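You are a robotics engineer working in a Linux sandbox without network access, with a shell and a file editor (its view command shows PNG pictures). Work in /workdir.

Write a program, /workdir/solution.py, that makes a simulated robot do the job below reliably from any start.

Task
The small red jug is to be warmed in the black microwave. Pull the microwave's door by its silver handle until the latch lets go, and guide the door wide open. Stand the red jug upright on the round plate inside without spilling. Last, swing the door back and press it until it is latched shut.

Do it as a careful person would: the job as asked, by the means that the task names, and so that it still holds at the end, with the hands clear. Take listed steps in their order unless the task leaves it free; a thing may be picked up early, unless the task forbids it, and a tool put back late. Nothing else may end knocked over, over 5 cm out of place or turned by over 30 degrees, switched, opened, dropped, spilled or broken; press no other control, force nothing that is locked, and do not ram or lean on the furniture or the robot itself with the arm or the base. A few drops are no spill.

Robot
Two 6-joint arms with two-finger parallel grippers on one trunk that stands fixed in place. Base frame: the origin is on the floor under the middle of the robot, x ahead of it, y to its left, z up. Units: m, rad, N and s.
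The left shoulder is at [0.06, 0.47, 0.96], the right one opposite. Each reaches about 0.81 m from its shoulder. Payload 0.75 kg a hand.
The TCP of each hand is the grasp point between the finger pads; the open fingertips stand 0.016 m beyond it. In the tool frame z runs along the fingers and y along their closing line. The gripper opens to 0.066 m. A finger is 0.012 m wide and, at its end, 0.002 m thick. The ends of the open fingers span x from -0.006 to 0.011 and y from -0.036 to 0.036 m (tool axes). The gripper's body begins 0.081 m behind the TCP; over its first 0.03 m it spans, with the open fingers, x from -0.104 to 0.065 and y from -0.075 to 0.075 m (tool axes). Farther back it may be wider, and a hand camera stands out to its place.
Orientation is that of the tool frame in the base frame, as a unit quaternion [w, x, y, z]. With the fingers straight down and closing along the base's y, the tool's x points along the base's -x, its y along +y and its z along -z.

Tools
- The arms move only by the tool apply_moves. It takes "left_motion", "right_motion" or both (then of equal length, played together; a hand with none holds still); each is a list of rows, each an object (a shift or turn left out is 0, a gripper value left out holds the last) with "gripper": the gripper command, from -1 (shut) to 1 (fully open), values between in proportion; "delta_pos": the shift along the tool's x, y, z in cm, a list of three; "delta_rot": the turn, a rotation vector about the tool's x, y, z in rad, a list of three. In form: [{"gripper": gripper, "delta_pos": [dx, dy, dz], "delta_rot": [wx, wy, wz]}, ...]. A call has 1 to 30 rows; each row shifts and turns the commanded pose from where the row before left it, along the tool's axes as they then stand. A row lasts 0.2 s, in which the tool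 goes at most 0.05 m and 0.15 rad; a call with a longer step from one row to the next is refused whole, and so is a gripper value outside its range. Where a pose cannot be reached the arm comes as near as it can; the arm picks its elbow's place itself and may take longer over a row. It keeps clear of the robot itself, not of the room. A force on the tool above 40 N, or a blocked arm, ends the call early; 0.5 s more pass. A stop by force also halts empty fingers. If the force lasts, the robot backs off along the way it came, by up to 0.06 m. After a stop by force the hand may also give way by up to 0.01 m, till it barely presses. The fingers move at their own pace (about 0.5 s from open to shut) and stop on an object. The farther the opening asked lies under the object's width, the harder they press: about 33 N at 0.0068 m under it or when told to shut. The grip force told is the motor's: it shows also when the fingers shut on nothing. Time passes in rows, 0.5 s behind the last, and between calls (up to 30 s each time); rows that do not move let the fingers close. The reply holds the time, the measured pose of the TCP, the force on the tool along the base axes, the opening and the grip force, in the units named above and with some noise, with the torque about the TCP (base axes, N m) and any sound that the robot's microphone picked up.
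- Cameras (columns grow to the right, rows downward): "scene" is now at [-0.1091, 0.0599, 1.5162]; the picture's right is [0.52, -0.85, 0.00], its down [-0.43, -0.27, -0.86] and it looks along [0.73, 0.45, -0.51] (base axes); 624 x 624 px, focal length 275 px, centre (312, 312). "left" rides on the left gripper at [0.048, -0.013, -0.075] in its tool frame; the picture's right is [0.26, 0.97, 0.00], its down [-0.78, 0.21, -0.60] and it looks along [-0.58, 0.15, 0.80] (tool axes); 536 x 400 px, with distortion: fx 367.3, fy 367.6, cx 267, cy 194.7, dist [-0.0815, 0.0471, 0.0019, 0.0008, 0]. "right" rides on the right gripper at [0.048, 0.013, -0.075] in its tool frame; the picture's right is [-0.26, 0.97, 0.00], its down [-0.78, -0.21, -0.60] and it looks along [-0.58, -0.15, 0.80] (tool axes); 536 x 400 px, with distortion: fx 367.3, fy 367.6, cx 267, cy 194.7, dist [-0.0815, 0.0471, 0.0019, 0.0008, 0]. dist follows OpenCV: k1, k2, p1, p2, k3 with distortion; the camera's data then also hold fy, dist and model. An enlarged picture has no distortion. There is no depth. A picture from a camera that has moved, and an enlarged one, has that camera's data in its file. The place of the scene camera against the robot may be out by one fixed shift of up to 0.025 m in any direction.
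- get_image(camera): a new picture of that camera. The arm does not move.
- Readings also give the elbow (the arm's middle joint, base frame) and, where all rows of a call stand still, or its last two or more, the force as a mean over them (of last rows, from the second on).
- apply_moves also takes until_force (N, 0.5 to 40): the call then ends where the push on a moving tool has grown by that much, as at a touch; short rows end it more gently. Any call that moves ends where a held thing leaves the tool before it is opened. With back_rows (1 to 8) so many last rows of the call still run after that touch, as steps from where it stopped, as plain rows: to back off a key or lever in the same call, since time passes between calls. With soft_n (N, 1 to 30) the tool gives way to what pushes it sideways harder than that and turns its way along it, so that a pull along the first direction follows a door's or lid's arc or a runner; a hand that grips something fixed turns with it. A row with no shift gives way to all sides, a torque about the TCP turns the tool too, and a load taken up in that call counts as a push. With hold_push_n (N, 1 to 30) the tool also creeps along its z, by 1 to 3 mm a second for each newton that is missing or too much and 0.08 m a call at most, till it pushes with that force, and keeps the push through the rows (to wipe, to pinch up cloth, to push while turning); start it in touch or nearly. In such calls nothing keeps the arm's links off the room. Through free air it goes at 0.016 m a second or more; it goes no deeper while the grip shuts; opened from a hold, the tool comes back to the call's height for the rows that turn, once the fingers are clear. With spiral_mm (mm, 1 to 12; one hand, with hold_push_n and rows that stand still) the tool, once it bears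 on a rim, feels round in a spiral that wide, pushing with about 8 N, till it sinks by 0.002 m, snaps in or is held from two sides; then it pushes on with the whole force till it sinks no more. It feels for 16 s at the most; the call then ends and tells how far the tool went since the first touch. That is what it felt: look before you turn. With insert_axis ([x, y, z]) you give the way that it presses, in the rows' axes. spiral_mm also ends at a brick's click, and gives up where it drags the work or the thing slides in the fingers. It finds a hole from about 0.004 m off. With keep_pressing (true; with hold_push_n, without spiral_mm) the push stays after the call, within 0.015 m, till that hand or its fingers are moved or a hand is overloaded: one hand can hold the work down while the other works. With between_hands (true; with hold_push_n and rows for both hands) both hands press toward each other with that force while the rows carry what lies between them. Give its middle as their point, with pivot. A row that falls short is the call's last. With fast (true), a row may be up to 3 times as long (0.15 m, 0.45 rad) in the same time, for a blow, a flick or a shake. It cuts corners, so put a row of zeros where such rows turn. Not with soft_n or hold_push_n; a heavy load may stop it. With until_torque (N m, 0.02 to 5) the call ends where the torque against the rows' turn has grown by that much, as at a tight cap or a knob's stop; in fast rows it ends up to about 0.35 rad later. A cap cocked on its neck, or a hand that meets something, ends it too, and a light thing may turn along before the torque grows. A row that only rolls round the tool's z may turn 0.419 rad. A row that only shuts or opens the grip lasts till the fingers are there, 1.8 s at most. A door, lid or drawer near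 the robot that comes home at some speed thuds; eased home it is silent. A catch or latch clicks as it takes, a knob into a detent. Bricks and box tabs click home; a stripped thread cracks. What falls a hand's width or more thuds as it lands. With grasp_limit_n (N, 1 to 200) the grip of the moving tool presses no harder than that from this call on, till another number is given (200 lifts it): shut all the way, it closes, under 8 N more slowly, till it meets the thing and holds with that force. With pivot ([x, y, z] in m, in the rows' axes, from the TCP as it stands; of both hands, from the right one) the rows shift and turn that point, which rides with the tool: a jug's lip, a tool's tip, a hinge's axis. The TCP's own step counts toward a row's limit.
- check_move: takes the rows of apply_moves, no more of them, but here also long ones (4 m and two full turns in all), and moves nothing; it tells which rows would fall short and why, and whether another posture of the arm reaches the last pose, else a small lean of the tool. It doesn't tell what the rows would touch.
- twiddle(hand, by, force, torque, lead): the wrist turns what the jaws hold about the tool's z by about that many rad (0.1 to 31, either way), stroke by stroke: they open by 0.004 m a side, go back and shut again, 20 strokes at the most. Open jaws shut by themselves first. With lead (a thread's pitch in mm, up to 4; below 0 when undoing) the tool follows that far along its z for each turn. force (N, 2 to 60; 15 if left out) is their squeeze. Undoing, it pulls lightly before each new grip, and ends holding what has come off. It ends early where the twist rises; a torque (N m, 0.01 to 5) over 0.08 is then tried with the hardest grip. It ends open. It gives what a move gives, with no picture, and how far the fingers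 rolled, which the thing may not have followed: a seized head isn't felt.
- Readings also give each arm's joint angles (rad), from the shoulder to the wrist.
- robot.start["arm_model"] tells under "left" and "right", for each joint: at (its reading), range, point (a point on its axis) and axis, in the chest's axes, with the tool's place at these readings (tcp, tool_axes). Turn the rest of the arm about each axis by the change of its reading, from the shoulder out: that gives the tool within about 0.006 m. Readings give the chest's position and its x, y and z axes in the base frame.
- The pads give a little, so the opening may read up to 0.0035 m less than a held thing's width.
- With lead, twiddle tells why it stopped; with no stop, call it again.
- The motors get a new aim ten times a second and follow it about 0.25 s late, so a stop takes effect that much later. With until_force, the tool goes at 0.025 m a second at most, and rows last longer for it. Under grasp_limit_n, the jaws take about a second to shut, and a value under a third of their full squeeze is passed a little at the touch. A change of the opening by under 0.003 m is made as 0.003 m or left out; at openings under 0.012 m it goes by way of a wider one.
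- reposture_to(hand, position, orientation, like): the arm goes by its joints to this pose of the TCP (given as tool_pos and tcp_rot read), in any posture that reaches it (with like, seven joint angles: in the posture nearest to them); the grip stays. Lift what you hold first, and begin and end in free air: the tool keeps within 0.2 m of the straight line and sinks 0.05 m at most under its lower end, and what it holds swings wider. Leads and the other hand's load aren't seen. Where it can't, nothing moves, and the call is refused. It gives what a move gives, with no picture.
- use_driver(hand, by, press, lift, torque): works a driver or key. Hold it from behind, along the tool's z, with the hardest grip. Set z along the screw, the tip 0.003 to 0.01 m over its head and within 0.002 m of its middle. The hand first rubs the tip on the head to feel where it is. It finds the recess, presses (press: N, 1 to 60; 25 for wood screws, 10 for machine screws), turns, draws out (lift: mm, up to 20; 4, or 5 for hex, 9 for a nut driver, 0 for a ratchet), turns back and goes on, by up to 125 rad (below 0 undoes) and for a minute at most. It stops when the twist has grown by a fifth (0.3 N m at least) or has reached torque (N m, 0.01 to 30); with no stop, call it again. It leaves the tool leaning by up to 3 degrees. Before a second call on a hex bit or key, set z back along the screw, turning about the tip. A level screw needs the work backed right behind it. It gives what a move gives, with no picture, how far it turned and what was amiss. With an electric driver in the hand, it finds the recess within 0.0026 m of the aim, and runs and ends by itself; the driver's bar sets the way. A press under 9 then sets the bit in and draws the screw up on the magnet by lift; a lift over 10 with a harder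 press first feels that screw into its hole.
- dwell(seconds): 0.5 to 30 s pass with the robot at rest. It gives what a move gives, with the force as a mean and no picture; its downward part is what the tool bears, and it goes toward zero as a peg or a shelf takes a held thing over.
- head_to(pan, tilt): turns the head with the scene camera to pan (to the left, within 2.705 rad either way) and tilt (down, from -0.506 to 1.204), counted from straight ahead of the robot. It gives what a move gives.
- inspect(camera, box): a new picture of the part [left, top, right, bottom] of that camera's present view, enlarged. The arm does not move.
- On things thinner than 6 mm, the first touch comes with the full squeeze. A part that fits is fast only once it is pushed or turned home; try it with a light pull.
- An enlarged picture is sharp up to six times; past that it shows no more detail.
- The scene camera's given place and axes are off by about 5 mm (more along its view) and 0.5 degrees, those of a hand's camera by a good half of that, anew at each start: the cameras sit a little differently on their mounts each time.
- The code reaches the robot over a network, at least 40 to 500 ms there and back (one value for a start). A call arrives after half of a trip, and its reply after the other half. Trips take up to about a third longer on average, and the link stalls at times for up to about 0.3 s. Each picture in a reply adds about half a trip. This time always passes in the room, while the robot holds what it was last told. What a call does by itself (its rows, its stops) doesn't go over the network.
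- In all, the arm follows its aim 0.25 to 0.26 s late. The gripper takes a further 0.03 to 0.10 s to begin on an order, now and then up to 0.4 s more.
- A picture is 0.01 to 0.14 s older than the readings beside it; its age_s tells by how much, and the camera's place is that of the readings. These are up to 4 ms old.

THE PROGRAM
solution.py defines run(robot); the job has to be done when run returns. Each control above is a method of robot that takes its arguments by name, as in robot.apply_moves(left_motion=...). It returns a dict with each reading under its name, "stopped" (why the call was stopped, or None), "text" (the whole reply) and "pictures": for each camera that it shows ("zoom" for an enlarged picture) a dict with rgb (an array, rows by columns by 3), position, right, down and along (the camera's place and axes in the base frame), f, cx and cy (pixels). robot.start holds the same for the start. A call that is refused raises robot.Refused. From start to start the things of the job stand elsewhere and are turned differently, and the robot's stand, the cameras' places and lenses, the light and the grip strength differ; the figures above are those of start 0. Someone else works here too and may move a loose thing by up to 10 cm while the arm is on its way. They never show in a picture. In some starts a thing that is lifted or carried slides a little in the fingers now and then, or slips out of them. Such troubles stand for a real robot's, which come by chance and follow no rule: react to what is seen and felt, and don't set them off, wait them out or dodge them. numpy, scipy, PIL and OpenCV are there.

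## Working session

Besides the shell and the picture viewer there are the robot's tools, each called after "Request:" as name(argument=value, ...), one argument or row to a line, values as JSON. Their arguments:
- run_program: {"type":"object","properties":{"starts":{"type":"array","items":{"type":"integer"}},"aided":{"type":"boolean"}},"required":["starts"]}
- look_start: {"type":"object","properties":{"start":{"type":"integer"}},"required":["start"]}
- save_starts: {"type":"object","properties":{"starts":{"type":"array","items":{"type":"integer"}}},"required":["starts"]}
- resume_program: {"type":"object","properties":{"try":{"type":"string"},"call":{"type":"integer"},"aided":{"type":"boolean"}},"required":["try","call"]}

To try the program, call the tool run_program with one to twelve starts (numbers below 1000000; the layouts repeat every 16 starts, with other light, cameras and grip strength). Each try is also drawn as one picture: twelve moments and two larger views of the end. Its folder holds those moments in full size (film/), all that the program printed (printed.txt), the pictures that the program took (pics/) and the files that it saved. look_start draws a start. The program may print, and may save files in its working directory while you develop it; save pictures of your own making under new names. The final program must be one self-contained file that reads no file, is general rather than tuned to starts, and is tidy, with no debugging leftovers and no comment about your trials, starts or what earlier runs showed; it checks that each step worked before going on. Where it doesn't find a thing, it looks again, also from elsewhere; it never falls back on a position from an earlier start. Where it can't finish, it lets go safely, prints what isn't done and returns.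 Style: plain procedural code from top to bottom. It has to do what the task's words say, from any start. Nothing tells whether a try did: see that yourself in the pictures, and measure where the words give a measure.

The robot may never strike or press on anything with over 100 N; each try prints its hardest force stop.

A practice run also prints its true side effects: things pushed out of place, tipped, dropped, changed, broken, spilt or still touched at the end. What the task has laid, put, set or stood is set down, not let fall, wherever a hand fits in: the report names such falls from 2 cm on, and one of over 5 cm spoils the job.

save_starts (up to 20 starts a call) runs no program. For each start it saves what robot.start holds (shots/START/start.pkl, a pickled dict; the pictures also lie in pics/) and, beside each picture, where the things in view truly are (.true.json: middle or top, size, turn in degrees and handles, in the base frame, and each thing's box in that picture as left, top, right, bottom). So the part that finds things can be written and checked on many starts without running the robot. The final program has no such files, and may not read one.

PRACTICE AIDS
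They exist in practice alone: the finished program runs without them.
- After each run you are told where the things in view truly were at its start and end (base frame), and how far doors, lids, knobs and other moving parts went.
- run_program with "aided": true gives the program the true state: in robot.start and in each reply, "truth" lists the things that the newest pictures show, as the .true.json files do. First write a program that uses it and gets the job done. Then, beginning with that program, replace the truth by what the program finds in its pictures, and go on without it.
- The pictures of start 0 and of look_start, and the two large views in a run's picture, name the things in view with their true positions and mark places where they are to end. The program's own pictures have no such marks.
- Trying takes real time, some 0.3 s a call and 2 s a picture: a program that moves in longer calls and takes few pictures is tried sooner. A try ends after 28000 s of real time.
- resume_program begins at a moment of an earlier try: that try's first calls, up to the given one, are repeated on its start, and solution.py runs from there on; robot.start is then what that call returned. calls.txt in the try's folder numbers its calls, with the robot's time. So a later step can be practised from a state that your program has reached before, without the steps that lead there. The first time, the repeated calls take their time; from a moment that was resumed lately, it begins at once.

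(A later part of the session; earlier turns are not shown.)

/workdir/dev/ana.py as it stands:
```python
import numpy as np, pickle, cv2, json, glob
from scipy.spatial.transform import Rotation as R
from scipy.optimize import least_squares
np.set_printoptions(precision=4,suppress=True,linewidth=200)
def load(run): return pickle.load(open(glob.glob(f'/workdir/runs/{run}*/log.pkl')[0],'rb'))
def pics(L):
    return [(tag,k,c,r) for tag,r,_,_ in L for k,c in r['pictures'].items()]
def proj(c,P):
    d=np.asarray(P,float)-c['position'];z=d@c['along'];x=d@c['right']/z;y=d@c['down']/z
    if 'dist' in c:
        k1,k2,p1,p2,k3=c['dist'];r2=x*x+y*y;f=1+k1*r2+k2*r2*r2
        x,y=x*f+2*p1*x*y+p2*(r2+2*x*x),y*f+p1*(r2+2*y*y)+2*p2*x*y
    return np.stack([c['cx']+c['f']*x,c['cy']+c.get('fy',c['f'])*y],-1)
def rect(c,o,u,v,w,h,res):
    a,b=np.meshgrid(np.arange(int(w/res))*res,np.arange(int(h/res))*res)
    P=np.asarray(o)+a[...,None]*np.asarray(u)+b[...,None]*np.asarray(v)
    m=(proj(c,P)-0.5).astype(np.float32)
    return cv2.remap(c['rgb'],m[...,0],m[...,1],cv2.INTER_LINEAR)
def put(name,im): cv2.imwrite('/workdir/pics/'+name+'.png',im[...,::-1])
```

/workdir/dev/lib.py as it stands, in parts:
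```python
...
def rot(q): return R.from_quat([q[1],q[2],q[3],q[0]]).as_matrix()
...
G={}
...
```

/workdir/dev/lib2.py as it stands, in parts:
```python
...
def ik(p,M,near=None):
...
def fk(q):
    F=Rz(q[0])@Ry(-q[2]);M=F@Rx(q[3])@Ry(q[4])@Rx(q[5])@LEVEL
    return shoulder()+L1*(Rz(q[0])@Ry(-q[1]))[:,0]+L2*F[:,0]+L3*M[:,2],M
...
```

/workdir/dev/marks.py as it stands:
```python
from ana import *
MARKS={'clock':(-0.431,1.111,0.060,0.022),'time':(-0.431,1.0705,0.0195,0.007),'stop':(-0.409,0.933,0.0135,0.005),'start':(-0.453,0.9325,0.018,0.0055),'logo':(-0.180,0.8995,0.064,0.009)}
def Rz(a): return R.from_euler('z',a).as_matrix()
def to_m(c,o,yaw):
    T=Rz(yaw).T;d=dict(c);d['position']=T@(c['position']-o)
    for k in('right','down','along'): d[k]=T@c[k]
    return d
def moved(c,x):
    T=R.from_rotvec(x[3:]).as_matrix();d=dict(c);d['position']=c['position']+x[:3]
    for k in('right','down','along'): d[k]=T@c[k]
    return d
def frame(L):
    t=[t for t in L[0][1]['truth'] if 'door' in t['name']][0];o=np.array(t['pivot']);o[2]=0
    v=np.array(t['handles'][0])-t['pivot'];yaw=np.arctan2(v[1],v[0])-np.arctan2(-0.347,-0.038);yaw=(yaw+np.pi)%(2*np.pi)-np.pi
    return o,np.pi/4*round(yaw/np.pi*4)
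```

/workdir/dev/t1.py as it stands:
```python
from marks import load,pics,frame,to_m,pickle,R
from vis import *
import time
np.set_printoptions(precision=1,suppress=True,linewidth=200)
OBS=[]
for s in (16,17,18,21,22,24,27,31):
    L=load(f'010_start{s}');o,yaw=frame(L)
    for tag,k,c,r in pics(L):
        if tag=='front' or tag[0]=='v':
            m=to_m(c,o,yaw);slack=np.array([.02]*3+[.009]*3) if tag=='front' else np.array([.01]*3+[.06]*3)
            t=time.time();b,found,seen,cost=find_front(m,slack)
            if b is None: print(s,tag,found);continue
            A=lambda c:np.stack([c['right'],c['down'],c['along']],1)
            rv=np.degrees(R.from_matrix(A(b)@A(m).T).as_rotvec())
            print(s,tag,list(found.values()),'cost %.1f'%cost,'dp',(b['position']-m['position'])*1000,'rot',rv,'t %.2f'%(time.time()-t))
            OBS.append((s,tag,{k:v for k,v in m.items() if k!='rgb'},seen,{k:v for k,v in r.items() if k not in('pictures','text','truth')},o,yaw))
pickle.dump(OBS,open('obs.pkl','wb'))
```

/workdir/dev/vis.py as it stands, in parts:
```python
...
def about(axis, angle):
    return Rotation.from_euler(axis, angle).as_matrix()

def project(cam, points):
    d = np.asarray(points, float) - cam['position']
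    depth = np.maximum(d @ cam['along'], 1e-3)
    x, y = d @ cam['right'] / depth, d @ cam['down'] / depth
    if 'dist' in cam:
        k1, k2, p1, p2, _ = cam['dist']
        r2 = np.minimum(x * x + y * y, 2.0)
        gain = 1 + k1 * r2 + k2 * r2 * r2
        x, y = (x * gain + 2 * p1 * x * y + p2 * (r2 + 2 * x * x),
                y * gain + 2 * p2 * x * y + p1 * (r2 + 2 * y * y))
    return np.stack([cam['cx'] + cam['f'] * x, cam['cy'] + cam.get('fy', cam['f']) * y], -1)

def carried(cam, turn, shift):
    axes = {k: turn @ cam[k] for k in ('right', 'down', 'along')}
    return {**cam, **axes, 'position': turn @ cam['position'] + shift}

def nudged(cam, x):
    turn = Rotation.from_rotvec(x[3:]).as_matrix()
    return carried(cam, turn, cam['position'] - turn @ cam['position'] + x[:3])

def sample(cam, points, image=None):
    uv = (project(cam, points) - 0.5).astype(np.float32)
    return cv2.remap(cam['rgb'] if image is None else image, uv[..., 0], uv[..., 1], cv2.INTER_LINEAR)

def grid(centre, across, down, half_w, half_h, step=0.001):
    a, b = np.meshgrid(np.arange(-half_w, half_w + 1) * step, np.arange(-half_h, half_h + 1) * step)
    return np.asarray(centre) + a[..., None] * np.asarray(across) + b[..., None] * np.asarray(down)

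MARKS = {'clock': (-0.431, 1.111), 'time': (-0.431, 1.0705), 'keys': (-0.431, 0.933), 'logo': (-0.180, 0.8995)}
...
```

```bash
cd /workdir/dev; python3 - <<'E'
import re
s=open('t1.py').read()
s=s.replace("for tag,k,c,r in pics(L):\n","for tag,k,c,r in pics(L):\n        r=[x[1] for x in L if x[0]==tag and 'left_tcp_rot' in x[1]][-1] if tag[0]=='v' else r\n")
open('t1.py','w').write(s)
E
python3 t1.py >/dev/null; python3 t2.py
```

```text
104.88494541690494 43
[[-0.0003 -0.4297  1.1103]
 [ 0.0002 -0.4312  1.0696]
 [ 0.0001 -0.4308  0.9314]
 [-0.0003 -0.1794  0.8984]]
16 front [14.6  7.2 -4.2] [-0.  -0.4 -0.1]
   v1 4 cam [-1.6  5.9  3.9] tcp [-3.   4.8  1.5] wrist [2.7 6.5 4.1] rot [-0.2  1.8 -0.8] in tool [0.8 1.7 0.5] [ 0.7 -0.   1.4 -0.3  1.4  0.6]
   v2 4 cam [0.1 5.7 1.9] tcp [-0.5  7.1 -0.3] wrist [3.  4.1 3.2] rot [0.4 1.4 0.9] in tool [-0.7  1.5 -0.5] [ 0.8 -0.1  2.  -0.7  0.8  1. ]
   v3 3 cam [ 0.1  0.1 -1.2] tcp [ 0.4  0.3 -2.9] wrist [2.1 1.  0.3] rot [-0.5  1.2  0. ] in tool [ 0.3  1.  -0.8] [ 0.9 -0.1  2.3  1.3 -0.6 -1. ]
   v4 4 cam [-1.4  5.7  3.7] tcp [-2.8  4.3  1.6] wrist [2.5 6.7 3.7] rot [-0.4  1.6 -0.8] in tool [1.  1.5 0.5] [ 0.6  0.1  1.3 -0.2  1.4  0.5]
   v6 4 cam [ 3.   5.5 -0.5] tcp [ 2.2  8.5 -0.6] wrist [ 3.4  1.  -0.1] rot [0.6 0.2 2.1] in tool [-2.2  0.2 -0.3] [ 1.   0.2  2.  -1.4  1.   2. ]
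   v7 3 cam [-1.   0.2  0.6] tcp [-1.2 -0.1  1. ] wrist [-0.2  2.8 -0.2] rot [-1.2  0.4 -0.1] in tool [ 0.8 -0.4 -0.9] [ 0.3 -0.2  2.3  0.8  0.3 -1. ]
17 front [-12.2   6.2  -7. ] [ 0.4  0.3 -0.5]
   v1 4 cam [-1.6 -1.7  3.4] tcp [-0.2 -0.9  5.9] wrist [-6.1 -1.   2.8] rot [-0.4 -1.8  0.8] in tool [-0.3 -1.9 -0.8] [ 0.5 -0.2  1.6 -0.1  1.3  0.3]
   v2 3 cam [-5.3 -1.8  4. ] tcp [-4.8 -3.5  6.4] wrist [-8.3  1.4  2.2] rot [-1.1 -1.6 -0.9] in tool [ 1.2 -1.7  0.1] [ 0.5 -0.3  2.1 -0.4  0.6  0.6]
   v3 3 cam [-5.8  1.3  2. ] tcp [-6.2  2.   5. ] wrist [-9.2  1.1 -1.1] rot [-0.2 -1.9  0.4] in tool [-0.5 -1.9  0.1] [ 0.6 -0.3  2.5  0.8 -0.3 -0.7]
   v4 4 cam [-4.3 -2.1  1.5] tcp [-2.5 -1.   4.6] wrist [-9.8 -1.9  1.1] rot [-0.2 -2.3  0.9] in tool [-0.6 -2.3 -0.7] [ 0.4 -0.   1.5 -0.1  1.3  0.2]
   v6 3 cam [-10.3  -6.7  -2.7] tcp [-9.5 -9.9 -2.9] wrist [-10.4  -0.8  -3.1] rot [-1.3 -0.2 -2.3] in tool [ 2.6 -0.1 -0.2] [ 0.8 -0.1  2.3 -1.6  0.8  2. ]
   v7 3 cam [-5.6  6.  -1.6] tcp [-4.8  7.7 -2.3] wrist [-6.7  2.8 -0.7] rot [ 1.1 -0.   1.2] in tool [-1.5  0.6  0. ] [-0.1 -0.3  2.3  1.1  0.6 -1.5]
18 front [ 4.2 -3.2 -8. ] [-0.2  0.2  0.1]
   v1 4 cam [-2.   7.6  2.8] tcp [-4.4  5.2 -1.1] wrist [ 5.1 11.8  2.7] rot [-1.7  3.  -0.7] in tool [ 2.3  2.6 -0.4] [ 0.7 -0.   1.4 -0.2  1.4  0.5]
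   v2 4 cam [ 0.   8.  -1.6] tcp [-0.9 10.3 -5.3] wrist [4.8 8.9 0.1] rot [-1.1  2.5  1.8] in tool [-0.2  2.3 -2.3] [ 0.8 -0.1  1.9 -0.7  0.8  1. ]
   v3 3 cam [ 2.7  4.1 -3.7] tcp [ 3.4  7.3 -6.8] wrist [ 5.1  4.  -1.5] rot [-1.6  2.2  1.9] in tool [-0.8  1.6 -2.7] [ 0.9 -0.1  2.3  1.3 -0.6 -1. ]
   v6 4 cam [ 5.  10.6 -3.7] tcp [ 3.8 16.3 -6.4] wrist [ 7.8  5.1 -1. ] rot [-0.4  1.7  3.8] in tool [-3.3  1.7 -1.8] [ 1.   0.1  2.  -1.4  1.   2. ]
   v7 3 cam [ 1.4  2.7 -0.2] tcp [2.1 4.  1.2] wrist [ 1.3  7.3 -2.5] rot [-2.9  0.5  1.1] in tool [ 0.7 -1.3 -2.8] [ 0.3 -0.2  2.3  0.9  0.3 -1. ]
21 front [ 11.1  11.  -14.7] [ 0.1 -0.   0.2]
   v1 4 cam [ 8.5 -2.8 -5.1] tcp [10.  -2.7 -2.3] wrist [ 4.  -5.6 -5.3] rot [ 1.3 -2.  -0.6] in tool [-1.1 -1.8  1.3] [ 0.7 -0.   1.4 -0.3  1.4  0.6]
   v2 3 cam [ 9.6 -4.9  0.6] tcp [10.  -7.   2.7] wrist [ 7.1 -6.2 -0.2] rot [ 1.3 -1.4 -1.6] in tool [ 0.1 -1.2  2.2] [ 0.8 -0.1  1.9 -0.7  0.8  1. ]
   v3 3 cam [ 8.4 -3.6  2.9] tcp [ 7.7 -6.   5.2] wrist [ 6.3 -4.5  1.2] rot [ 1.7 -1.8 -1.3] in tool [ 0.3 -1.3  2.4] [ 0.9 -0.1  2.3  1.3 -0.6 -1. ]
   v6 3 cam [ 7.5 -4.6  2.3] tcp [ 8.  -8.1  4.4] wrist [ 5.7 -2.9  0.5] rot [ 1.1 -1.2 -2.2] in tool [ 1.5 -1.3  1.9] [ 1.   0.1  2.  -1.4  1.   2. ]
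   v7 3 cam [ 8.2 -6.2 -1.8] tcp [ 7.5 -7.5 -1.4] wrist [ 6.4 -9.2 -1.2] rot [ 2.  -1.4 -1.1] in tool [-0.6  0.1  2.6] [ 0.3 -0.2  2.3  0.9  0.3 -1.1]
22 front [  0.5  14.5 -13. ] [-0.  -0.   0.5]
   v1 4 cam [ 2.1 -1.6  4.3] tcp [ 3.2 -2.   6.3] wrist [-1.1 -3.1  4.2] rot [ 0.7 -1.4 -0.7] in tool [-0.6 -1.3  1. ] [ 0.7 -0.   1.4 -0.3  1.4  0.6]
   v2 3 cam [ 0.2 -3.5  4.5] tcp [ 0.7 -5.5  6.9] wrist [-2.7 -3.9  3.4] rot [ 0.7 -1.5 -1.4] in tool [ 0.2 -1.4  1.7] [ 0.8 -0.1  2.  -0.7  0.8  1. ]
   v3 3 cam [-1.2 -3.4  3.7] tcp [-2.  -6.1  6.2] wrist [-3.2 -2.6  1.6] rot [ 1.  -1.8 -1.6] in tool [ 0.8 -1.5  1.9] [ 0.9 -0.1  2.3  1.3 -0.6 -1. ]
   v6 3 cam [-2.  -5.1  4.3] tcp [-1.6 -8.3  6.4] wrist [-4.  -2.9  2.3] rot [ 0.7 -1.3 -2. ] in tool [ 1.6 -1.3  1.4] [ 1.   0.2  2.  -1.4  1.   2. ]
   v7 3 cam [-1.  -2.4  0.8] tcp [-1.8 -4.   2. ] wrist [-3.  -3.8  0.6] rot [ 1.3 -1.6 -1.3] in tool [-0.2 -0.5  2.3] [ 0.3 -0.2  2.3  0.8  0.3 -1. ]
24 front [ 6.  -6.2 -7.4] [-0.3 -0.   0.5]
   v2 3 cam [ 1.9 -3.4  1.2] tcp [ 2.  -4.4  1.8] wrist [ 1.3 -7.7  1.5] rot [ 2.5 -0.5 -1.2] in tool [-1.  -0.1  2.7] [ 0.7  0.5  1.1 -0.8  1.4  1.4]
   v3 3 cam [ 2.4 -1.9  1.4] tcp [ 2.  -3.6  2.7] wrist [ 0.8 -5.7  1.2] rot [ 2.9 -1.2 -0.7] in tool [-0.7 -0.4  3.1] [ 0.8  0.5  1.4 -1.2  1.2  1.8]
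   v6 3 cam [ 2.  -1.6  0.8] tcp [ 2.2 -3.4  2.1] wrist [ 1.6 -5.5  0.5] rot [ 3.1 -0.3 -0.7] in tool [-0.6 -0.5  3.1] [ 0.7  0.9  0.7 -1.1  1.6  1.6]
   v7 3 cam [ 2.  -3.6  1.3] tcp [ 1.4 -4.8  1.9] wrist [-0.3 -7.1  1.6] rot [ 2.3 -1.6 -1. ] in tool [-0.8 -0.1  2.9] [ 0.6  0.1  1.9 -1.1  0.7  1.5]
27 front [ -7.6  -0.  -11.6] [0.2 0.2 0.2]
   v1 4 cam [-4.7  3.3  4.6] tcp [-4.3  1.6  5.4] wrist [-6.1  8.9  3.8] rot [-2.4 -0.6  0.1] in tool [ 2.  -1.  -1.2] [ 0.5 -0.2  1.6 -0.2  1.3  0.3]
   v3 3 cam [-5.5  8.6  0.6] tcp [-5.2 14.3  2.1] wrist [-9.   5.2 -1.5] rot [-1.3 -0.9  3.5] in tool [-2.8 -1.1 -2.4] [ 0.6 -0.3  2.5  0.9 -0.4 -0.7]
   v6 4 cam [-10.8   3.3  -6.8] tcp [-11.    5.   -9.2] wrist [-9.   5.1 -5.2] rot [-1.9  1.1  0.9] in tool [-0.   1.3 -2. ] [ 0.8 -0.   2.3 -1.6  0.8  2.1]
   v7 3 cam [-3.9 10.   1.8] tcp [-1.6 14.5  4.2] wrist [-9.   9.2 -0.2] rot [-1.2 -1.1  3.3] in tool [-2.4 -1.6 -2.2] [-0.1 -0.3  2.3  1.1  0.6 -1.5]
31 front [ -7.1  -9.1 -15.8] [-0.1  0.4 -0. ]
```

```bash
cd /workdir/dev; cat > t3.py <<'E'
from vis import *
import pickle,sys
np.set_printoptions(precision=1,suppress=True,linewidth=200)
OBS=pickle.load(open('obs.pkl','rb'))
bad={(21,'v4'),(27,'v2'),(27,'v8'),(31,'v2'),(31,'v8'),(17,'v8'),(22,'v4'),(27,'v4'),(18,'v4')}
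OBS=[o for o in OBS if (o[0],o[1]) not in bad and o[1]!='front']
LEVEL=np.array([[0,0,1],[0,1,0],[-1,0,0]],float)
names=list(MARKS);P0=np.array([[0,-0.4297,1.1103],[0,-0.4312,1.0696],[0,-0.4308,0.9314],[0,-0.1794,0.8984]])
L1,L2,L3=0.3059,0.3,0.2
def axes(r):
    S=np.array([0.06,0.47,0.96]);q=r['left_tcp_rot'];M=Rotation.from_quat([*q[1:],q[0]]).as_matrix();p=np.array(r['left_tool_pos'])
    w=p-L3*M[:,2]-S;d=np.linalg.norm(w);wa=np.arctan2(w[1],w[0]);el=np.arctan2(w[2],np.hypot(*w[:2]))
    up=el+np.arccos((L1*L1+d*d-L2*L2)/(2*L1*d));fo=el-np.arccos((L2*L2+d*d-L1*L1)/(2*L2*d))
    A=about('z',wa);E=S+L1*(A@about('y',-up))[:,0];F=A@about('y',-fo);G=F@about('x',-r['left_joint angles'][4])
    ax=np.array([[0,0,1],A[:,1],A[:,1],F[:,0],G[:,1],M[:,2]]);pt=np.array([S,S,E,S+w,S+w,S+w])
    masses=[(0.7,(S+E)/2,1),(0.6,(E+S+w)/2,2),(0.7,S+w+0.08*M[:,2]-0.01*M[:,0],5)]
    tau=np.array([sum(m*9.8*np.cross(c-pt[j],[0,0,-1])@ax[j] for m,c,k in masses if k>=j) for j in range(6)])
    return ax,pt,M,tau
pre=[axes(o[4]) for o in OBS];starts=sorted({o[0] for o in OBS});n=len(starts)
SJ=np.radians([.6,.6,.7,2,2,2]);SC=np.array([.003]*3+[.006]*3)
def res(x,parts=False):
    P=P0+x[:12].reshape(4,3);k=x[12:18];out=[];
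    for (s,tag,m,seen,r,o,yaw),(ax,pt,M,tau) in zip(OBS,pre):
        y=x[18+12*starts.index(s):][:12];dq=y[:6]+k*tau;T=about('z',yaw);c=carried(m,T,o)
        d=np.r_[dq@np.cross(ax,c['position']-pt)+M@y[6:9],dq@ax+M@y[9:12]]
        c=nudged(c,d);g=0.0005*m['f']/np.linalg.norm(P[0]-m['position'])
        out.append(np.concatenate([(project(c,T@P[names.index(n)]+o)-v[1])/g for n,v in seen.items()]))
    if parts: return out
    return np.concatenate(out+[x[:12]/0.002,k/np.array([1e-5,.003,.005,.03,.03,.03])/SAG,(x[18:].reshape(n,12)/np.r_[SJ,SC]).ravel()])
for SAG in (1e-3,1):
    f=least_squares(res,np.zeros(18+12*n),x_scale=0.01)
    r=np.concatenate(res(f.x,True));print('cost',2*f.cost,'data',r@r,len(r),'sag deg/Nm',np.array2string(np.degrees(f.x[12:18]),precision=2))
    print(np.array2string(P0+f.x[:12].reshape(4,3),precision=4))
    for s,y in zip(starts,f.x[18:].reshape(n,12)): print(s,np.array2string(np.degrees(y[:6]),precision=2),y[6:9]*1000,np.degrees(y[9:]))
for o,r in zip(OBS,res(f.x,True)): print(o[0],o[1],r*0.5)
E
python3 t3.py
```

```text
cost 265.46798640348806 data 189.13512911837427 236 sag deg/Nm [ 0.  0.  0.  0.  0. -0.]
[[ 0.0015 -0.4279  1.11  ]
 [ 0.0021 -0.4293  1.0695]
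 [ 0.0022 -0.4285  0.932 ]
 [-0.0004 -0.1787  0.9004]]
16 [ 1.31  0.43 -0.73 -1.54  1.48  1.42] [-0.7 -1.7 -1.9] [ 0.3 -0.1  0.1]
17 [-0.35 -0.64  0.44  1.26 -2.08 -1.4 ] [ 4.1 -0.4 -1.4] [-0.2  0.1 -0. ]
18 [ 1.76  0.08 -0.71 -3.56  1.48  1.52] [3.4 0.4 2.5] [ 0.1 -0.4  0. ]
21 [-0.32  0.08  0.11  1.91 -0.84  0.45] [-7.9 -1.5  8. ] [-0.2  0.1  0.1]
22 [-0.26 -0.23 -0.13  1.61 -0.4   0.59] [-1.6 -1.5  0.7] [ 0.1 -0.1  0. ]
24 [ 0.34 -0.11  0.29  0.19  0.43  3.01] [-3.6 -4.1  0.9] [ 0.1 -0.1  0.1]
27 [ 0.86 -0.51  0.35 -1.98 -1.71  0.06] [ 2.9  3.8 -5.1] [-0.2  0.1 -0.1]
cost 250.61096630930925 data 174.76250668513558 236 sag deg/Nm [-0.    0.03  0.1   0.33  0.17  0.07]
[[ 0.0007 -0.4279  1.1091]
 [ 0.0013 -0.4292  1.0686]
 [ 0.0011 -0.4285  0.931 ]
 [-0.0011 -0.1782  0.8993]]
16 [ 1.26  0.42 -0.95 -1.52  1.48  1.38] [-1.4 -1.2 -3. ] [ 0.4 -0.1  0.1]
17 [-0.4  -0.69  0.23  1.26 -2.09 -1.41] [ 3.9  0.  -2.2] [-0.2  0.  -0. ]
18 [ 1.71  0.07 -0.92 -3.53  1.48  1.47] [2.7 1.  1.4] [ 0.2 -0.4  0. ]
21 [-0.37  0.07 -0.1   1.93 -0.83  0.37] [-8.6 -1.2  6.9] [-0.2  0.1  0.1]
22 [-0.32 -0.23 -0.35  1.62 -0.4   0.51] [-2.2 -1.2 -0.5] [ 0.2 -0.1  0. ]
24 [ 0.16 -0.28  0.2   0.29  0.38  2.85] [-4.5 -3.1  1.2] [ 0.1 -0.1  0.1]
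27 [ 0.83 -0.53  0.15 -1.97 -1.71  0.05] [ 2.8  4.  -5.9] [-0.2  0.  -0.1]
16 v1 [ 0.2  0.5  0.2  0.5  0.2  0.1 -0.   0.9]
16 v2 [ 0.4 -0.3  0.8 -0.4  0.2 -0.6  0.5 -0.2]
16 v3 [ 0.6 -0.6  0.5 -0.7  0.  -1. ]
16 v4 [-0.6  1.1 -0.5  0.8 -0.3  0.4 -0.4  1.1]
16 v6 [ 0.3  0.1 -0.  -0.1 -0.1 -0.2 -0.4 -0.4]
16 v7 [-0.5 -0.2 -0.5 -0.2 -0.8  0.1]
17 v1 [-0.1 -0.7 -0.  -0.5 -0.1 -0.2 -0.3 -0.6]
17 v2 [-0.8 -0.3 -0.5 -0.1 -0.5 -0.2]
17 v3 [-1.1  0.9 -0.7  1.  -0.3  1.1]
17 v4 [ 0.5 -1.1  0.4 -0.8  0.1 -0.3  0.8 -0.6]
17 v6 [-0.5  0.5 -0.1  0.4  0.8  0.2]
17 v7 [ 1.   0.3  0.8  0.3  0.7 -0.1]
18 v1 [ 0.4  0.9  0.2  0.9  0.2  0.2 -0.1  0.7]
18 v2 [ 0.2 -0.3  0.2 -0.2 -0.1 -0.4 -0.3 -0.1]
18 v3 [ 0.4 -0.2  0.1 -0.3  0.1 -0.7]
18 v6 [ 0.3 -0.2 -0.1 -0.2 -0.1 -0.2  0.2 -0.1]
18 v7 [-0.3  0.3 -0.7  0.1 -0.5  0.1]
21 v1 [ 0.1 -0.   0.  -0.  -0.1  0.2  0.3 -0.3]
21 v2 [-0.6  0.3 -0.5  0.3 -0.5  0.3]
21 v3 [ 0.3 -0.4  0.2 -0.5  0.4 -0.1]
21 v6 [0.2 0.2 0.1 0.1 0.2 0.5]
21 v7 [ 0.1 -0.4 -0.3 -0.4 -0.   0.4]
22 v1 [ 0.   0.2 -0.2  0.4 -0.1  0.4  0.  -0.4]
22 v2 [-0.3  0.1 -0.   0.3 -0.2  0.4]
22 v3 [-0.  -0.1 -0.  -0.1  0.1  0. ]
22 v6 [ 0.2 -0.1  0.2 -0.   0.5 -0.2]
22 v7 [-0.  -0.4 -0.3 -0.4 -0.1  0. ]
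24 v2 [-0.   0.   0.4  0.1  0.2 -0.2]
24 v3 [0.1 0.  0.1 0.  0.2 0.2]
24 v6 [-0.2  0.2 -0.3  0.  -0.4 -0.3]
24 v7 [-0.  -0.4 -0.1 -0.1 -0.1  0.6]
27 v1 [ 0.3 -1.2  0.3 -1.1  0.2 -0.5 -0.1 -0.6]
27 v3 [-0.3  0.6 -0.2  0.5  0.   0.4]
27 v6 [-0.6  0.4 -0.3  0.1 -0.2 -0.3 -0.2  0.4]
27 v7 [0.4 0.5 0.4 0.3 0.4 0.1]
```

```bash
cd /workdir/dev
python3 - <<'E'
from marks import *
rows=[]
for s in (16,17,18,21,22,24,27,31):
    L=load(f'010_start{s}');row=[]
    j=[t for t in L[0][1]['truth'] if 'jug' in t['name']][0]
    for tag,k,c,r in pics(L):
        if tag=='jug':
            u=proj(c,j['centre']).astype(int);im=cv2.copyMakeBorder(c['rgb'],200,200,200,200,0)[u[1]+60:u[1]+340,u[0]+60:u[0]+340];row.append(cv2.resize(im,(300,300)))
        if tag in('j0','j1','j2'): row.append(cv2.resize(np.ascontiguousarray(c['rgb'][::-1,::-1]),(402,300)))
    while len(row)<4: row.append(np.zeros((300,402,3),np.uint8))
    rows.append(np.hstack(row))
put('a',np.vstack(rows[:4]));put('b',np.vstack(rows[4:]))
E
```

```text
(no output)
```

View /workdir/pics/a.png

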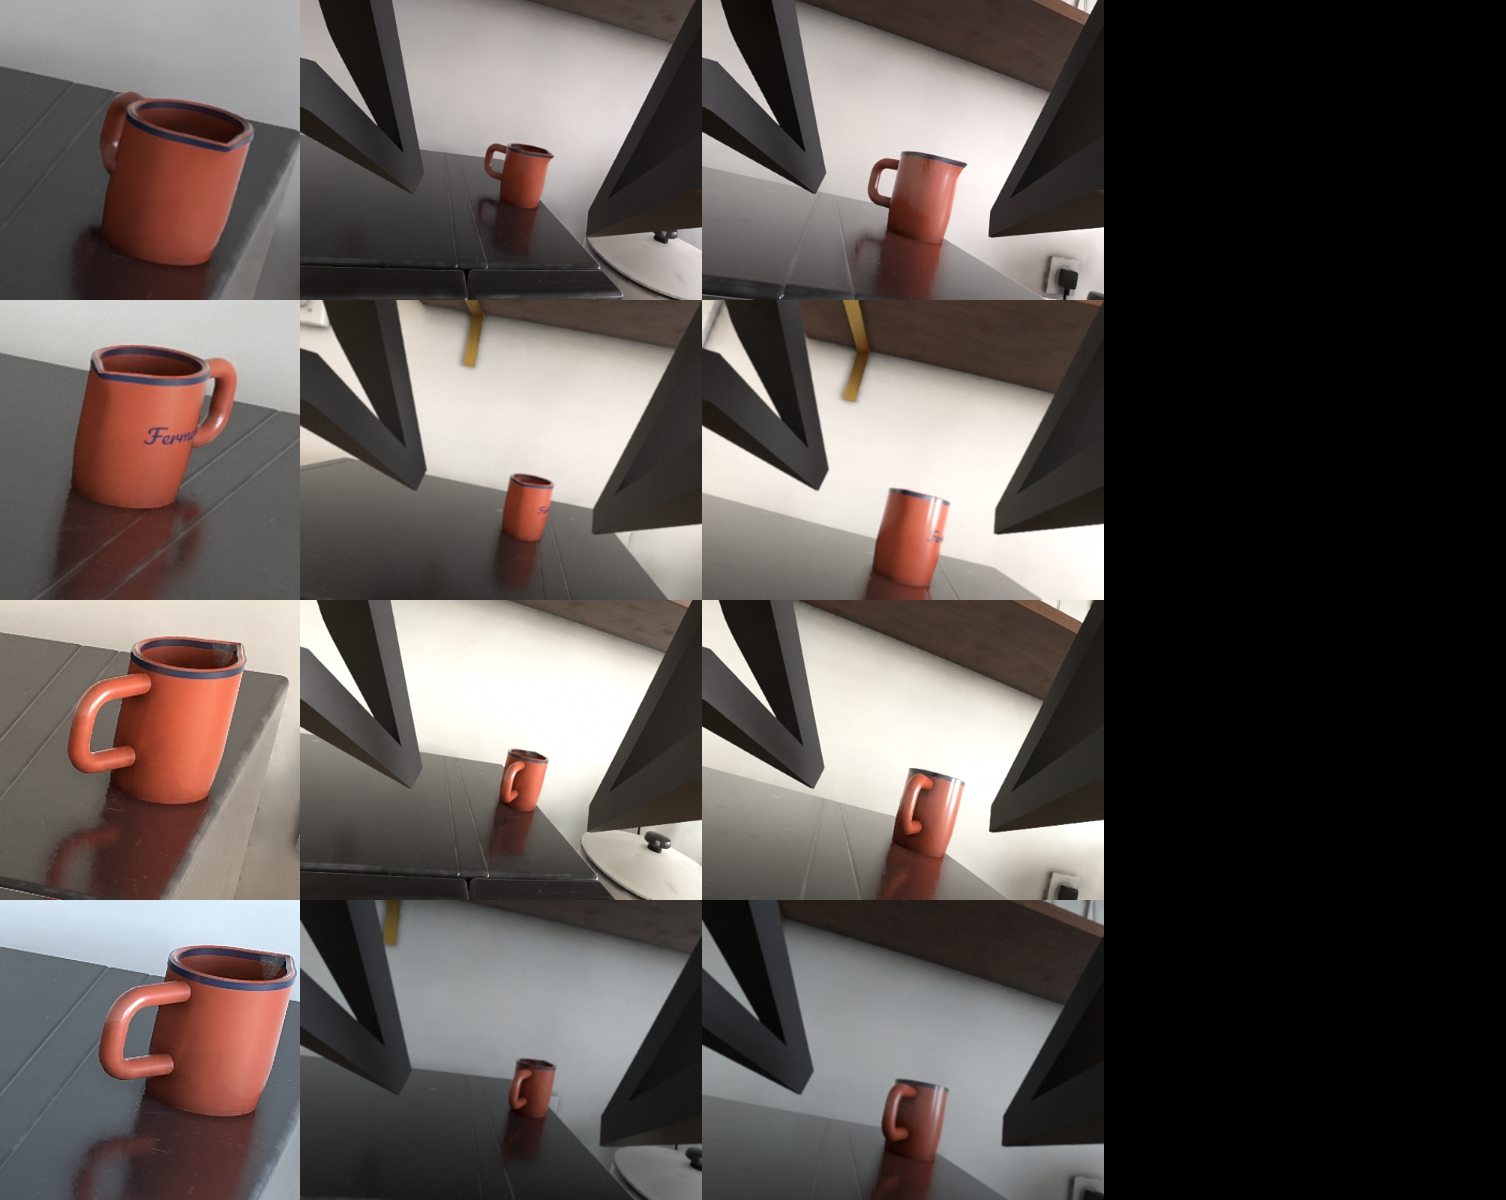

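View /workdir/pics/b.png

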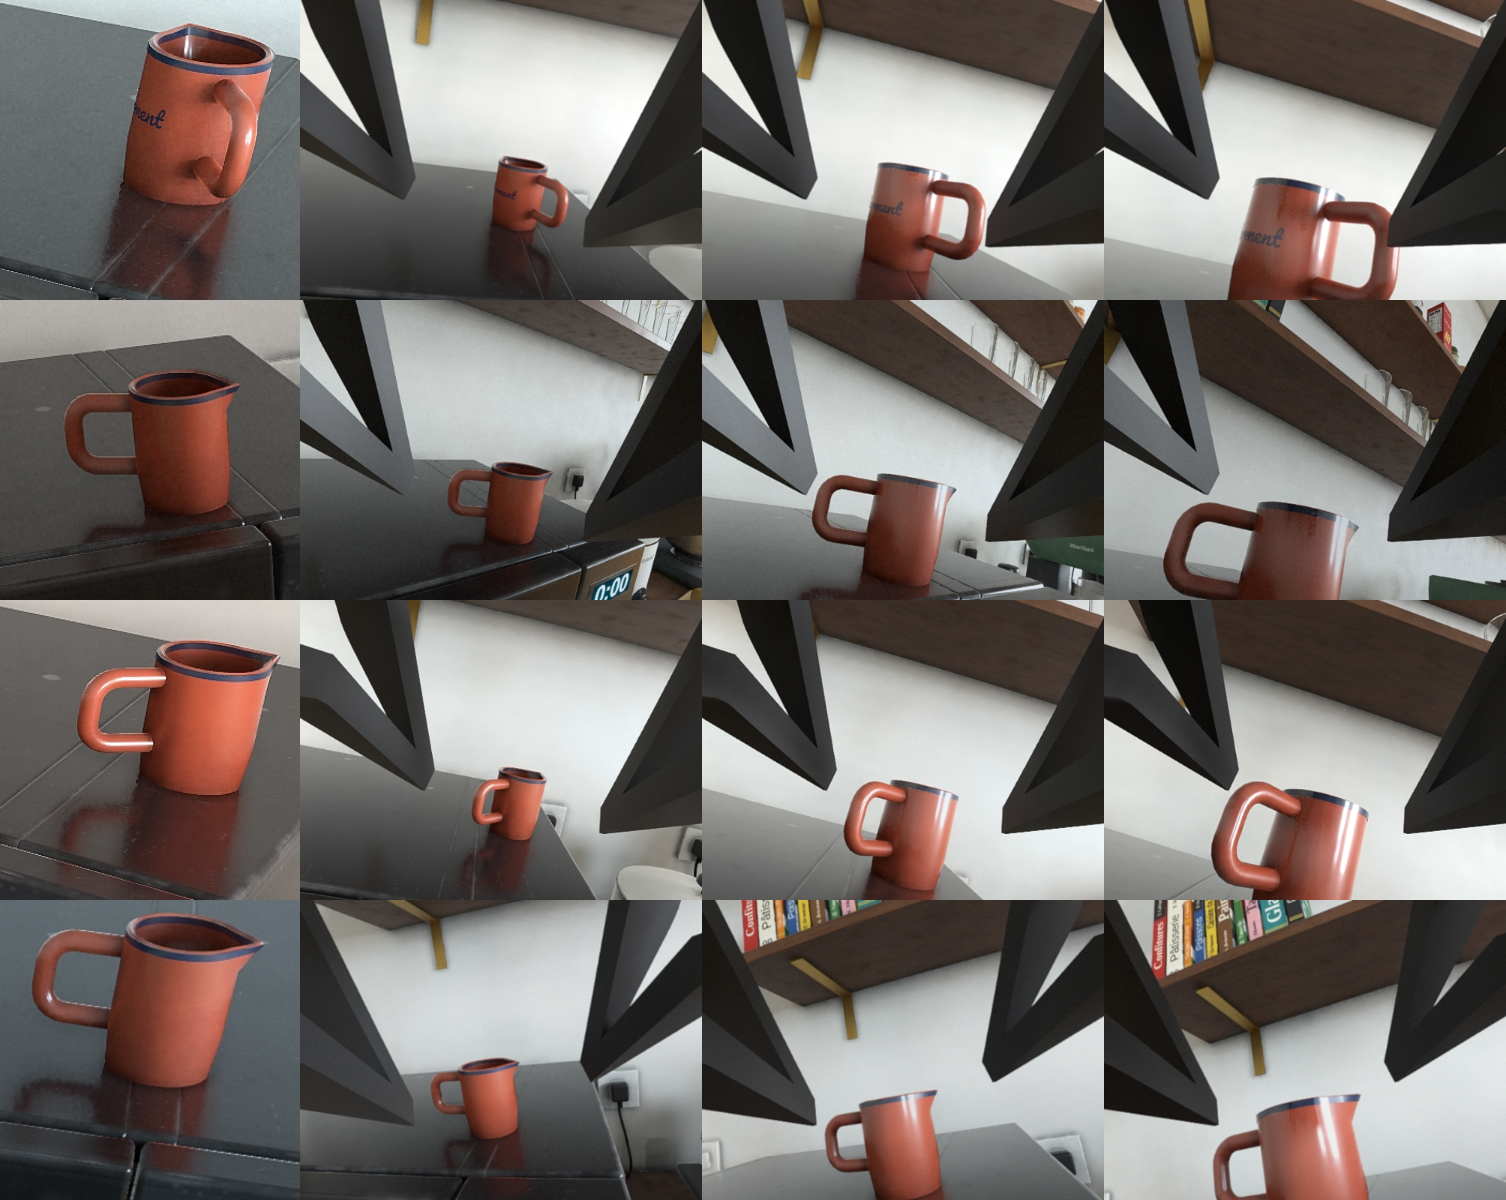

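```bash
cd /workdir/dev; cat > t4.py <<'E'
from marks import load,pics,frame,to_m,pickle,R,put
from vis import *
np.set_printoptions(precision=1,suppress=True,linewidth=200)
tiles=[]
for s in (16,17,18,21,22,24,27,31):
    L=load(f'010_start{s}');h='left' if s!=31 else 'right'
    tag,k,c,_=[x for x in pics(L) if x[0] in('j1','j2')][-1]
    r=[x[1] for x in L if x[0]==tag and 'left_tcp_rot' in x[1]][-1]
    q=r[h+'_tcp_rot'];M=Rotation.from_quat([*q[1:],q[0]]).as_matrix();p=np.array(r[h+'_tool_pos'])
    t=carried(c,M.T,-M.T@p);w=r[h+'_width']
    print(s,t['position']*1000,np.round(t['along'],3),c['f'],c['cx'],c['cy'],w)
    row=[]
    for sg in(-1,1):
        im=sample(t,grid([0,sg*w/2,0.016],[0,1,0],[-1,0,0],120,120,0.000125))
        cv2.line(im,(120,0),(120,240),(0,255,0));cv2.line(im,(0,120),(240,120),(0,255,0));row.append(im)
    tiles.append(np.hstack(row))
put('a',np.vstack([np.hstack(tiles[i:i+2]) for i in (0,2,4,6)]))
E
python3 t4.py
```

```text
16 [ 47.8 -12.5 -74.8] [-0.6  0.2  0.8] 367.3 267.0 194.7 0.0659
17 [ 47.4 -13.4 -75. ] [-0.6  0.2  0.8] 367.3 267.0 194.7 0.066
18 [ 48.1 -12.  -74.5] [-0.6  0.2  0.8] 367.3 267.0 194.7 0.0661
21 [ 47.9 -12.6 -75.5] [-0.6  0.2  0.8] 367.3 267.0 194.7 0.066
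22 [ 48.  -12.7 -74.4] [-0.6  0.2  0.8] 367.3 267.0 194.7 0.066
24 [ 48.1 -12.  -74. ] [-0.6  0.2  0.8] 367.3 267.0 194.7 0.0659
27 [ 47.1 -13.3 -73.7] [-0.6  0.2  0.8] 367.3 267.0 194.7 0.0659
31 [ 48.7  12.1 -73.6] [-0.6 -0.2  0.8] 367.3 267.0 194.7 0.0661
```

View /workdir/pics/a.png

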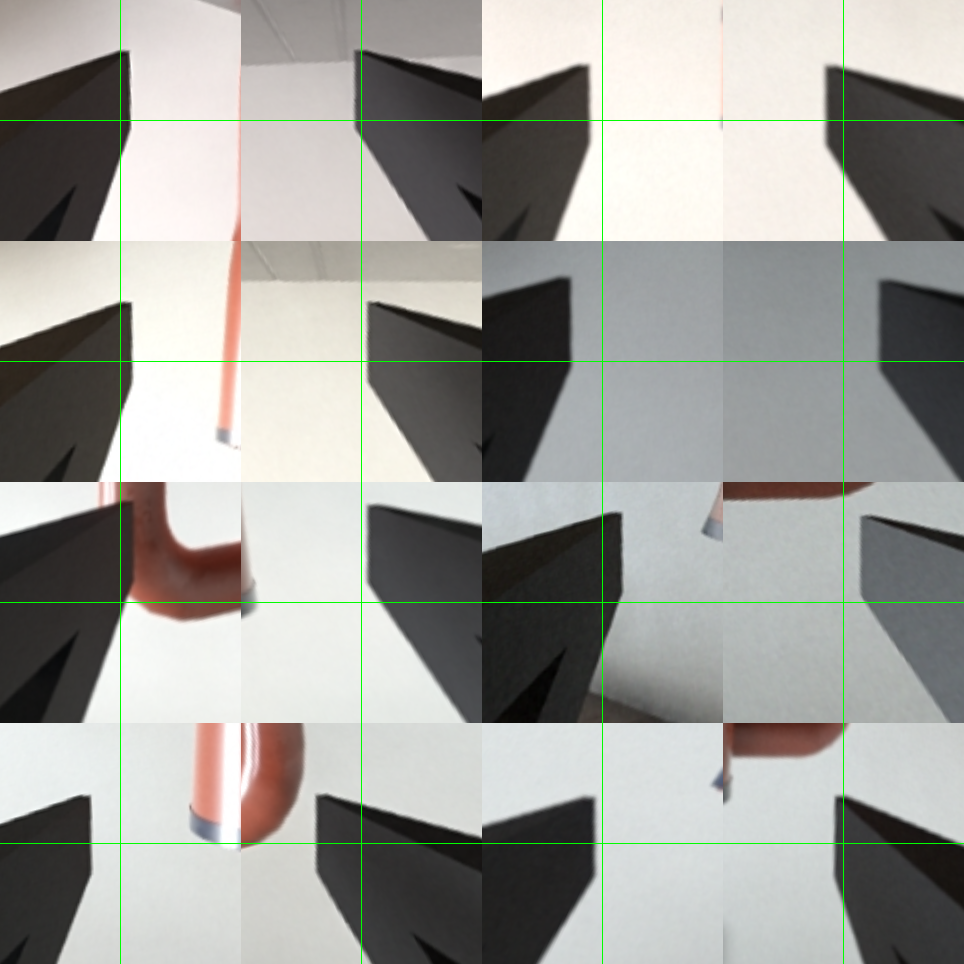

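```bash
cd /workdir/dev; cat > t5.py <<'E'
exec(open('lib.py').read());exec(open('lib2.py').read())
from ana import load
import matplotlib;matplotlib.use('Agg');import matplotlib.pyplot as plt
rows=[]
for run in ('009','010_start16','010_start17','010_start18','010_start21','010_start22','010_start24','010_start27','012'):
    G['hand']='left';prev=None
    for tag,r,p,M in load(run):
        if 'left_tcp_rot' not in r or r.get('stopped'): continue
        j=r['left_joint angles'];qr=np.array([-j[0],np.pi/2-j[1]-0.1974,np.pi/2-j[1]-j[3],-j[4],j[5],-j[6]])
        qm=ik(np.array(r['left_tool_pos']),rot(r['left_tcp_rot']),qr);qc=ik(p,M,qr)
        if qm is None or qc is None: continue
        J=lambda q:np.array([q[0],-q[1],q[1]-q[2],q[3],q[4],q[5]])
        if prev is not None and abs(qr[4])>0.25 and not tag.startswith(('pull','swing','grip','down')):
            rows.append(np.r_[int(run[-2:]),J(qc)-prev,J(qm)-J(qc),qr,np.linalg.norm(fk(qr)[0]-r['left_tool_pos']),J(qr)-J(qm)])
        prev=J(qc)
A=np.array(rows);print(len(A),'fk err mm',np.percentile(A[:,19],[50,90,100])*1000,'q diff',np.degrees(A[:,20:].mean(0)),np.degrees(A[:,20:].std(0)))
f,ax=plt.subplots(2,3,figsize=(16,9))
for j,a in enumerate(ax.ravel()):
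    a.scatter(np.tanh(A[:,1+j]*4),np.degrees(A[:,7+j]),c=A[:,0],cmap='tab20',s=14);a.grid();a.set_title('joint %d'%j)
plt.tight_layout();plt.savefig('/workdir/pics/a.png',dpi=90)
E
python3 t5.py
```

```text
Traceback (most recent call last):
  File "/workdir/dev/t5.py", line 3, in <module>
    import matplotlib;matplotlib.use('Agg');import matplotlib.pyplot as plt
    ^^^^^^^^^^^^^^^^^
ModuleNotFoundError: No module named 'matplotlib'
```

View /workdir/pics/a.png

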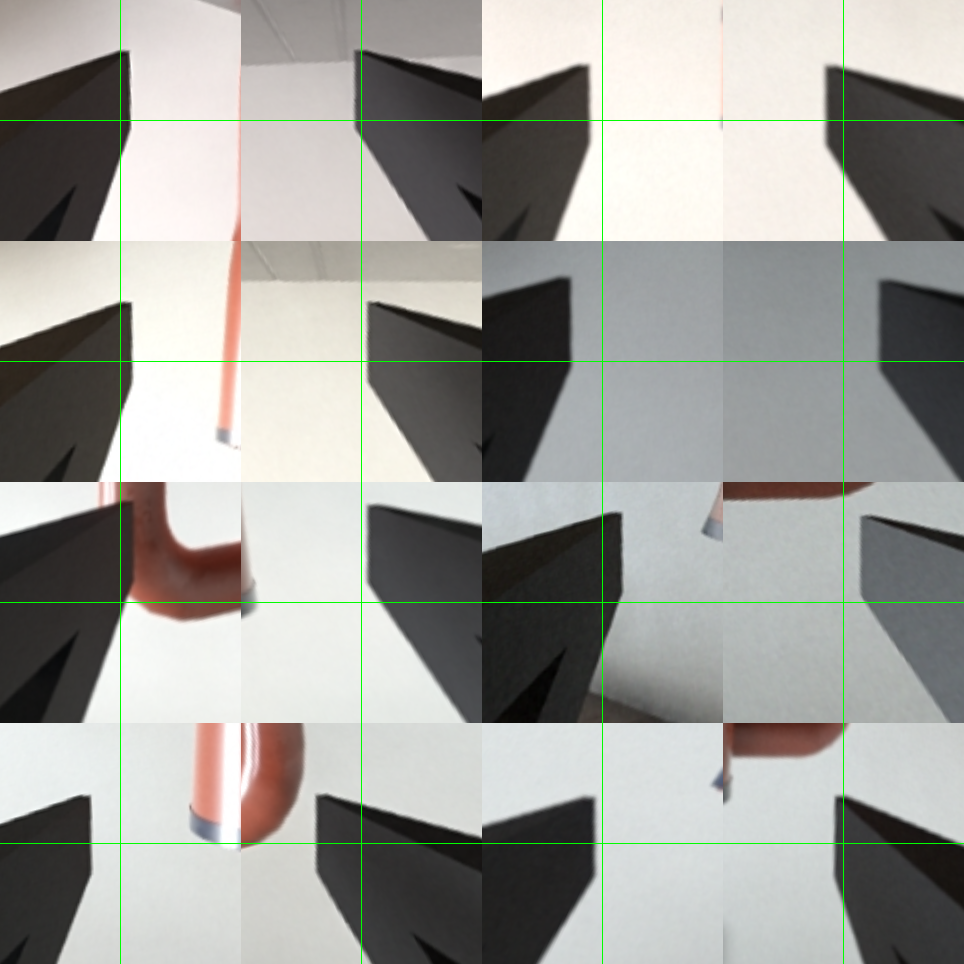

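```bash
cd /workdir/dev; sed -i '/matplotlib/d;/^f,ax=/,$d' t5.py; cat >> t5.py <<'E'
for j in range(6):
    for sg in(1,-1):
        m=sg*A[:,1+j]>0.04;e=np.degrees(A[m,7+j]);print('joint',j,'dir',sg,m.sum(),'mean %.2f sd %.2f'%(e.mean(),e.std()),[round(float(np.degrees(A[m&(A[:,0]==s),7+j]).mean()),2) for s in (16,17,18,21,22,24,27) if (m&(A[:,0]==s)).any()])
x=A[:,13:19];lever=L1*np.cos(x[:,1])+L2*np.cos(x[:,2])
for j,l in((1,lever),(2,np.cos(x[:,2]))):
    for sg in(1,-1):
        m=sg*A[:,1+j]>0.04;c=np.polyfit(l[m],np.degrees(A[m,7+j]),1);print(j,sg,c,np.std(np.polyval(c,l[m])-np.degrees(A[m,7+j])))
E
python3 t5.py
```

```text
94 fk err mm [0.7432 1.094  1.4742] q diff [ 0.0177  0.1363 -0.1325 -0.019   0.0353  0.073 ] [0.0548 0.0977 0.1837 0.1305 0.1329 0.1458]
joint 0 dir 1 26 mean -0.27 sd 0.52 [-0.67, -0.01, 0.17, -0.15, -0.5, 0.12, -0.92]
joint 0 dir -1 44 mean -0.03 sd 0.41 [-0.28, 0.17, 0.23, 0.09, -0.09, 0.21, -0.4]
joint 1 dir 1 41 mean -0.02 sd 0.89 [0.27, -0.22, 0.29, 0.55, 0.4, -0.12, 0.05]
joint 1 dir -1 33 mean 1.44 sd 0.49 [1.75, 1.19, 1.17, 1.14, 1.68, 1.61, 1.32]
joint 2 dir 1 43 mean -0.33 sd 0.30 [-0.13, -0.26, -0.39, -0.52, -0.25, -0.73, -0.04]
joint 2 dir -1 37 mean 0.92 sd 2.44 [0.83, 0.22, 0.19, -0.36, 0.62, 0.54, 1.31]
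joint 3 dir 1 40 mean 0.12 sd 0.53 [0.22, 0.1, -0.26, -0.36, 0.23, -0.41, 1.05]
joint 3 dir -1 21 mean 0.82 sd 1.34 [2.37, 0.16, 0.41, -0.42, 1.96, 0.31, 1.06]
joint 4 dir 1 29 mean -0.42 sd 1.53 [-0.1, -0.52, 0.02, 0.5, 0.21, -0.25, -0.34]
joint 4 dir -1 60 mean 0.57 sd 0.36 [0.53, 0.63, 0.47, 0.62, 0.55, 0.73, 0.25]
joint 5 dir 1 27 mean -0.21 sd 1.09 [-1.81, 0.23, 0.13, 0.35, -1.19, -0.06, -0.39]
joint 5 dir -1 43 mean 0.26 sd 1.28 [0.24, -0.11, 0.25, 0.24, 0.12, 0.58, -0.4]
1 1 [ 2.5207 -0.9722] 0.8607620351594211
1 -1 [4.3343 0.1332] 0.32700634922875554
2 1 [-1.0606  0.6027] 0.28247656555611467
2 -1 [ 5.4373 -4.0808] 2.4054091231221513
```

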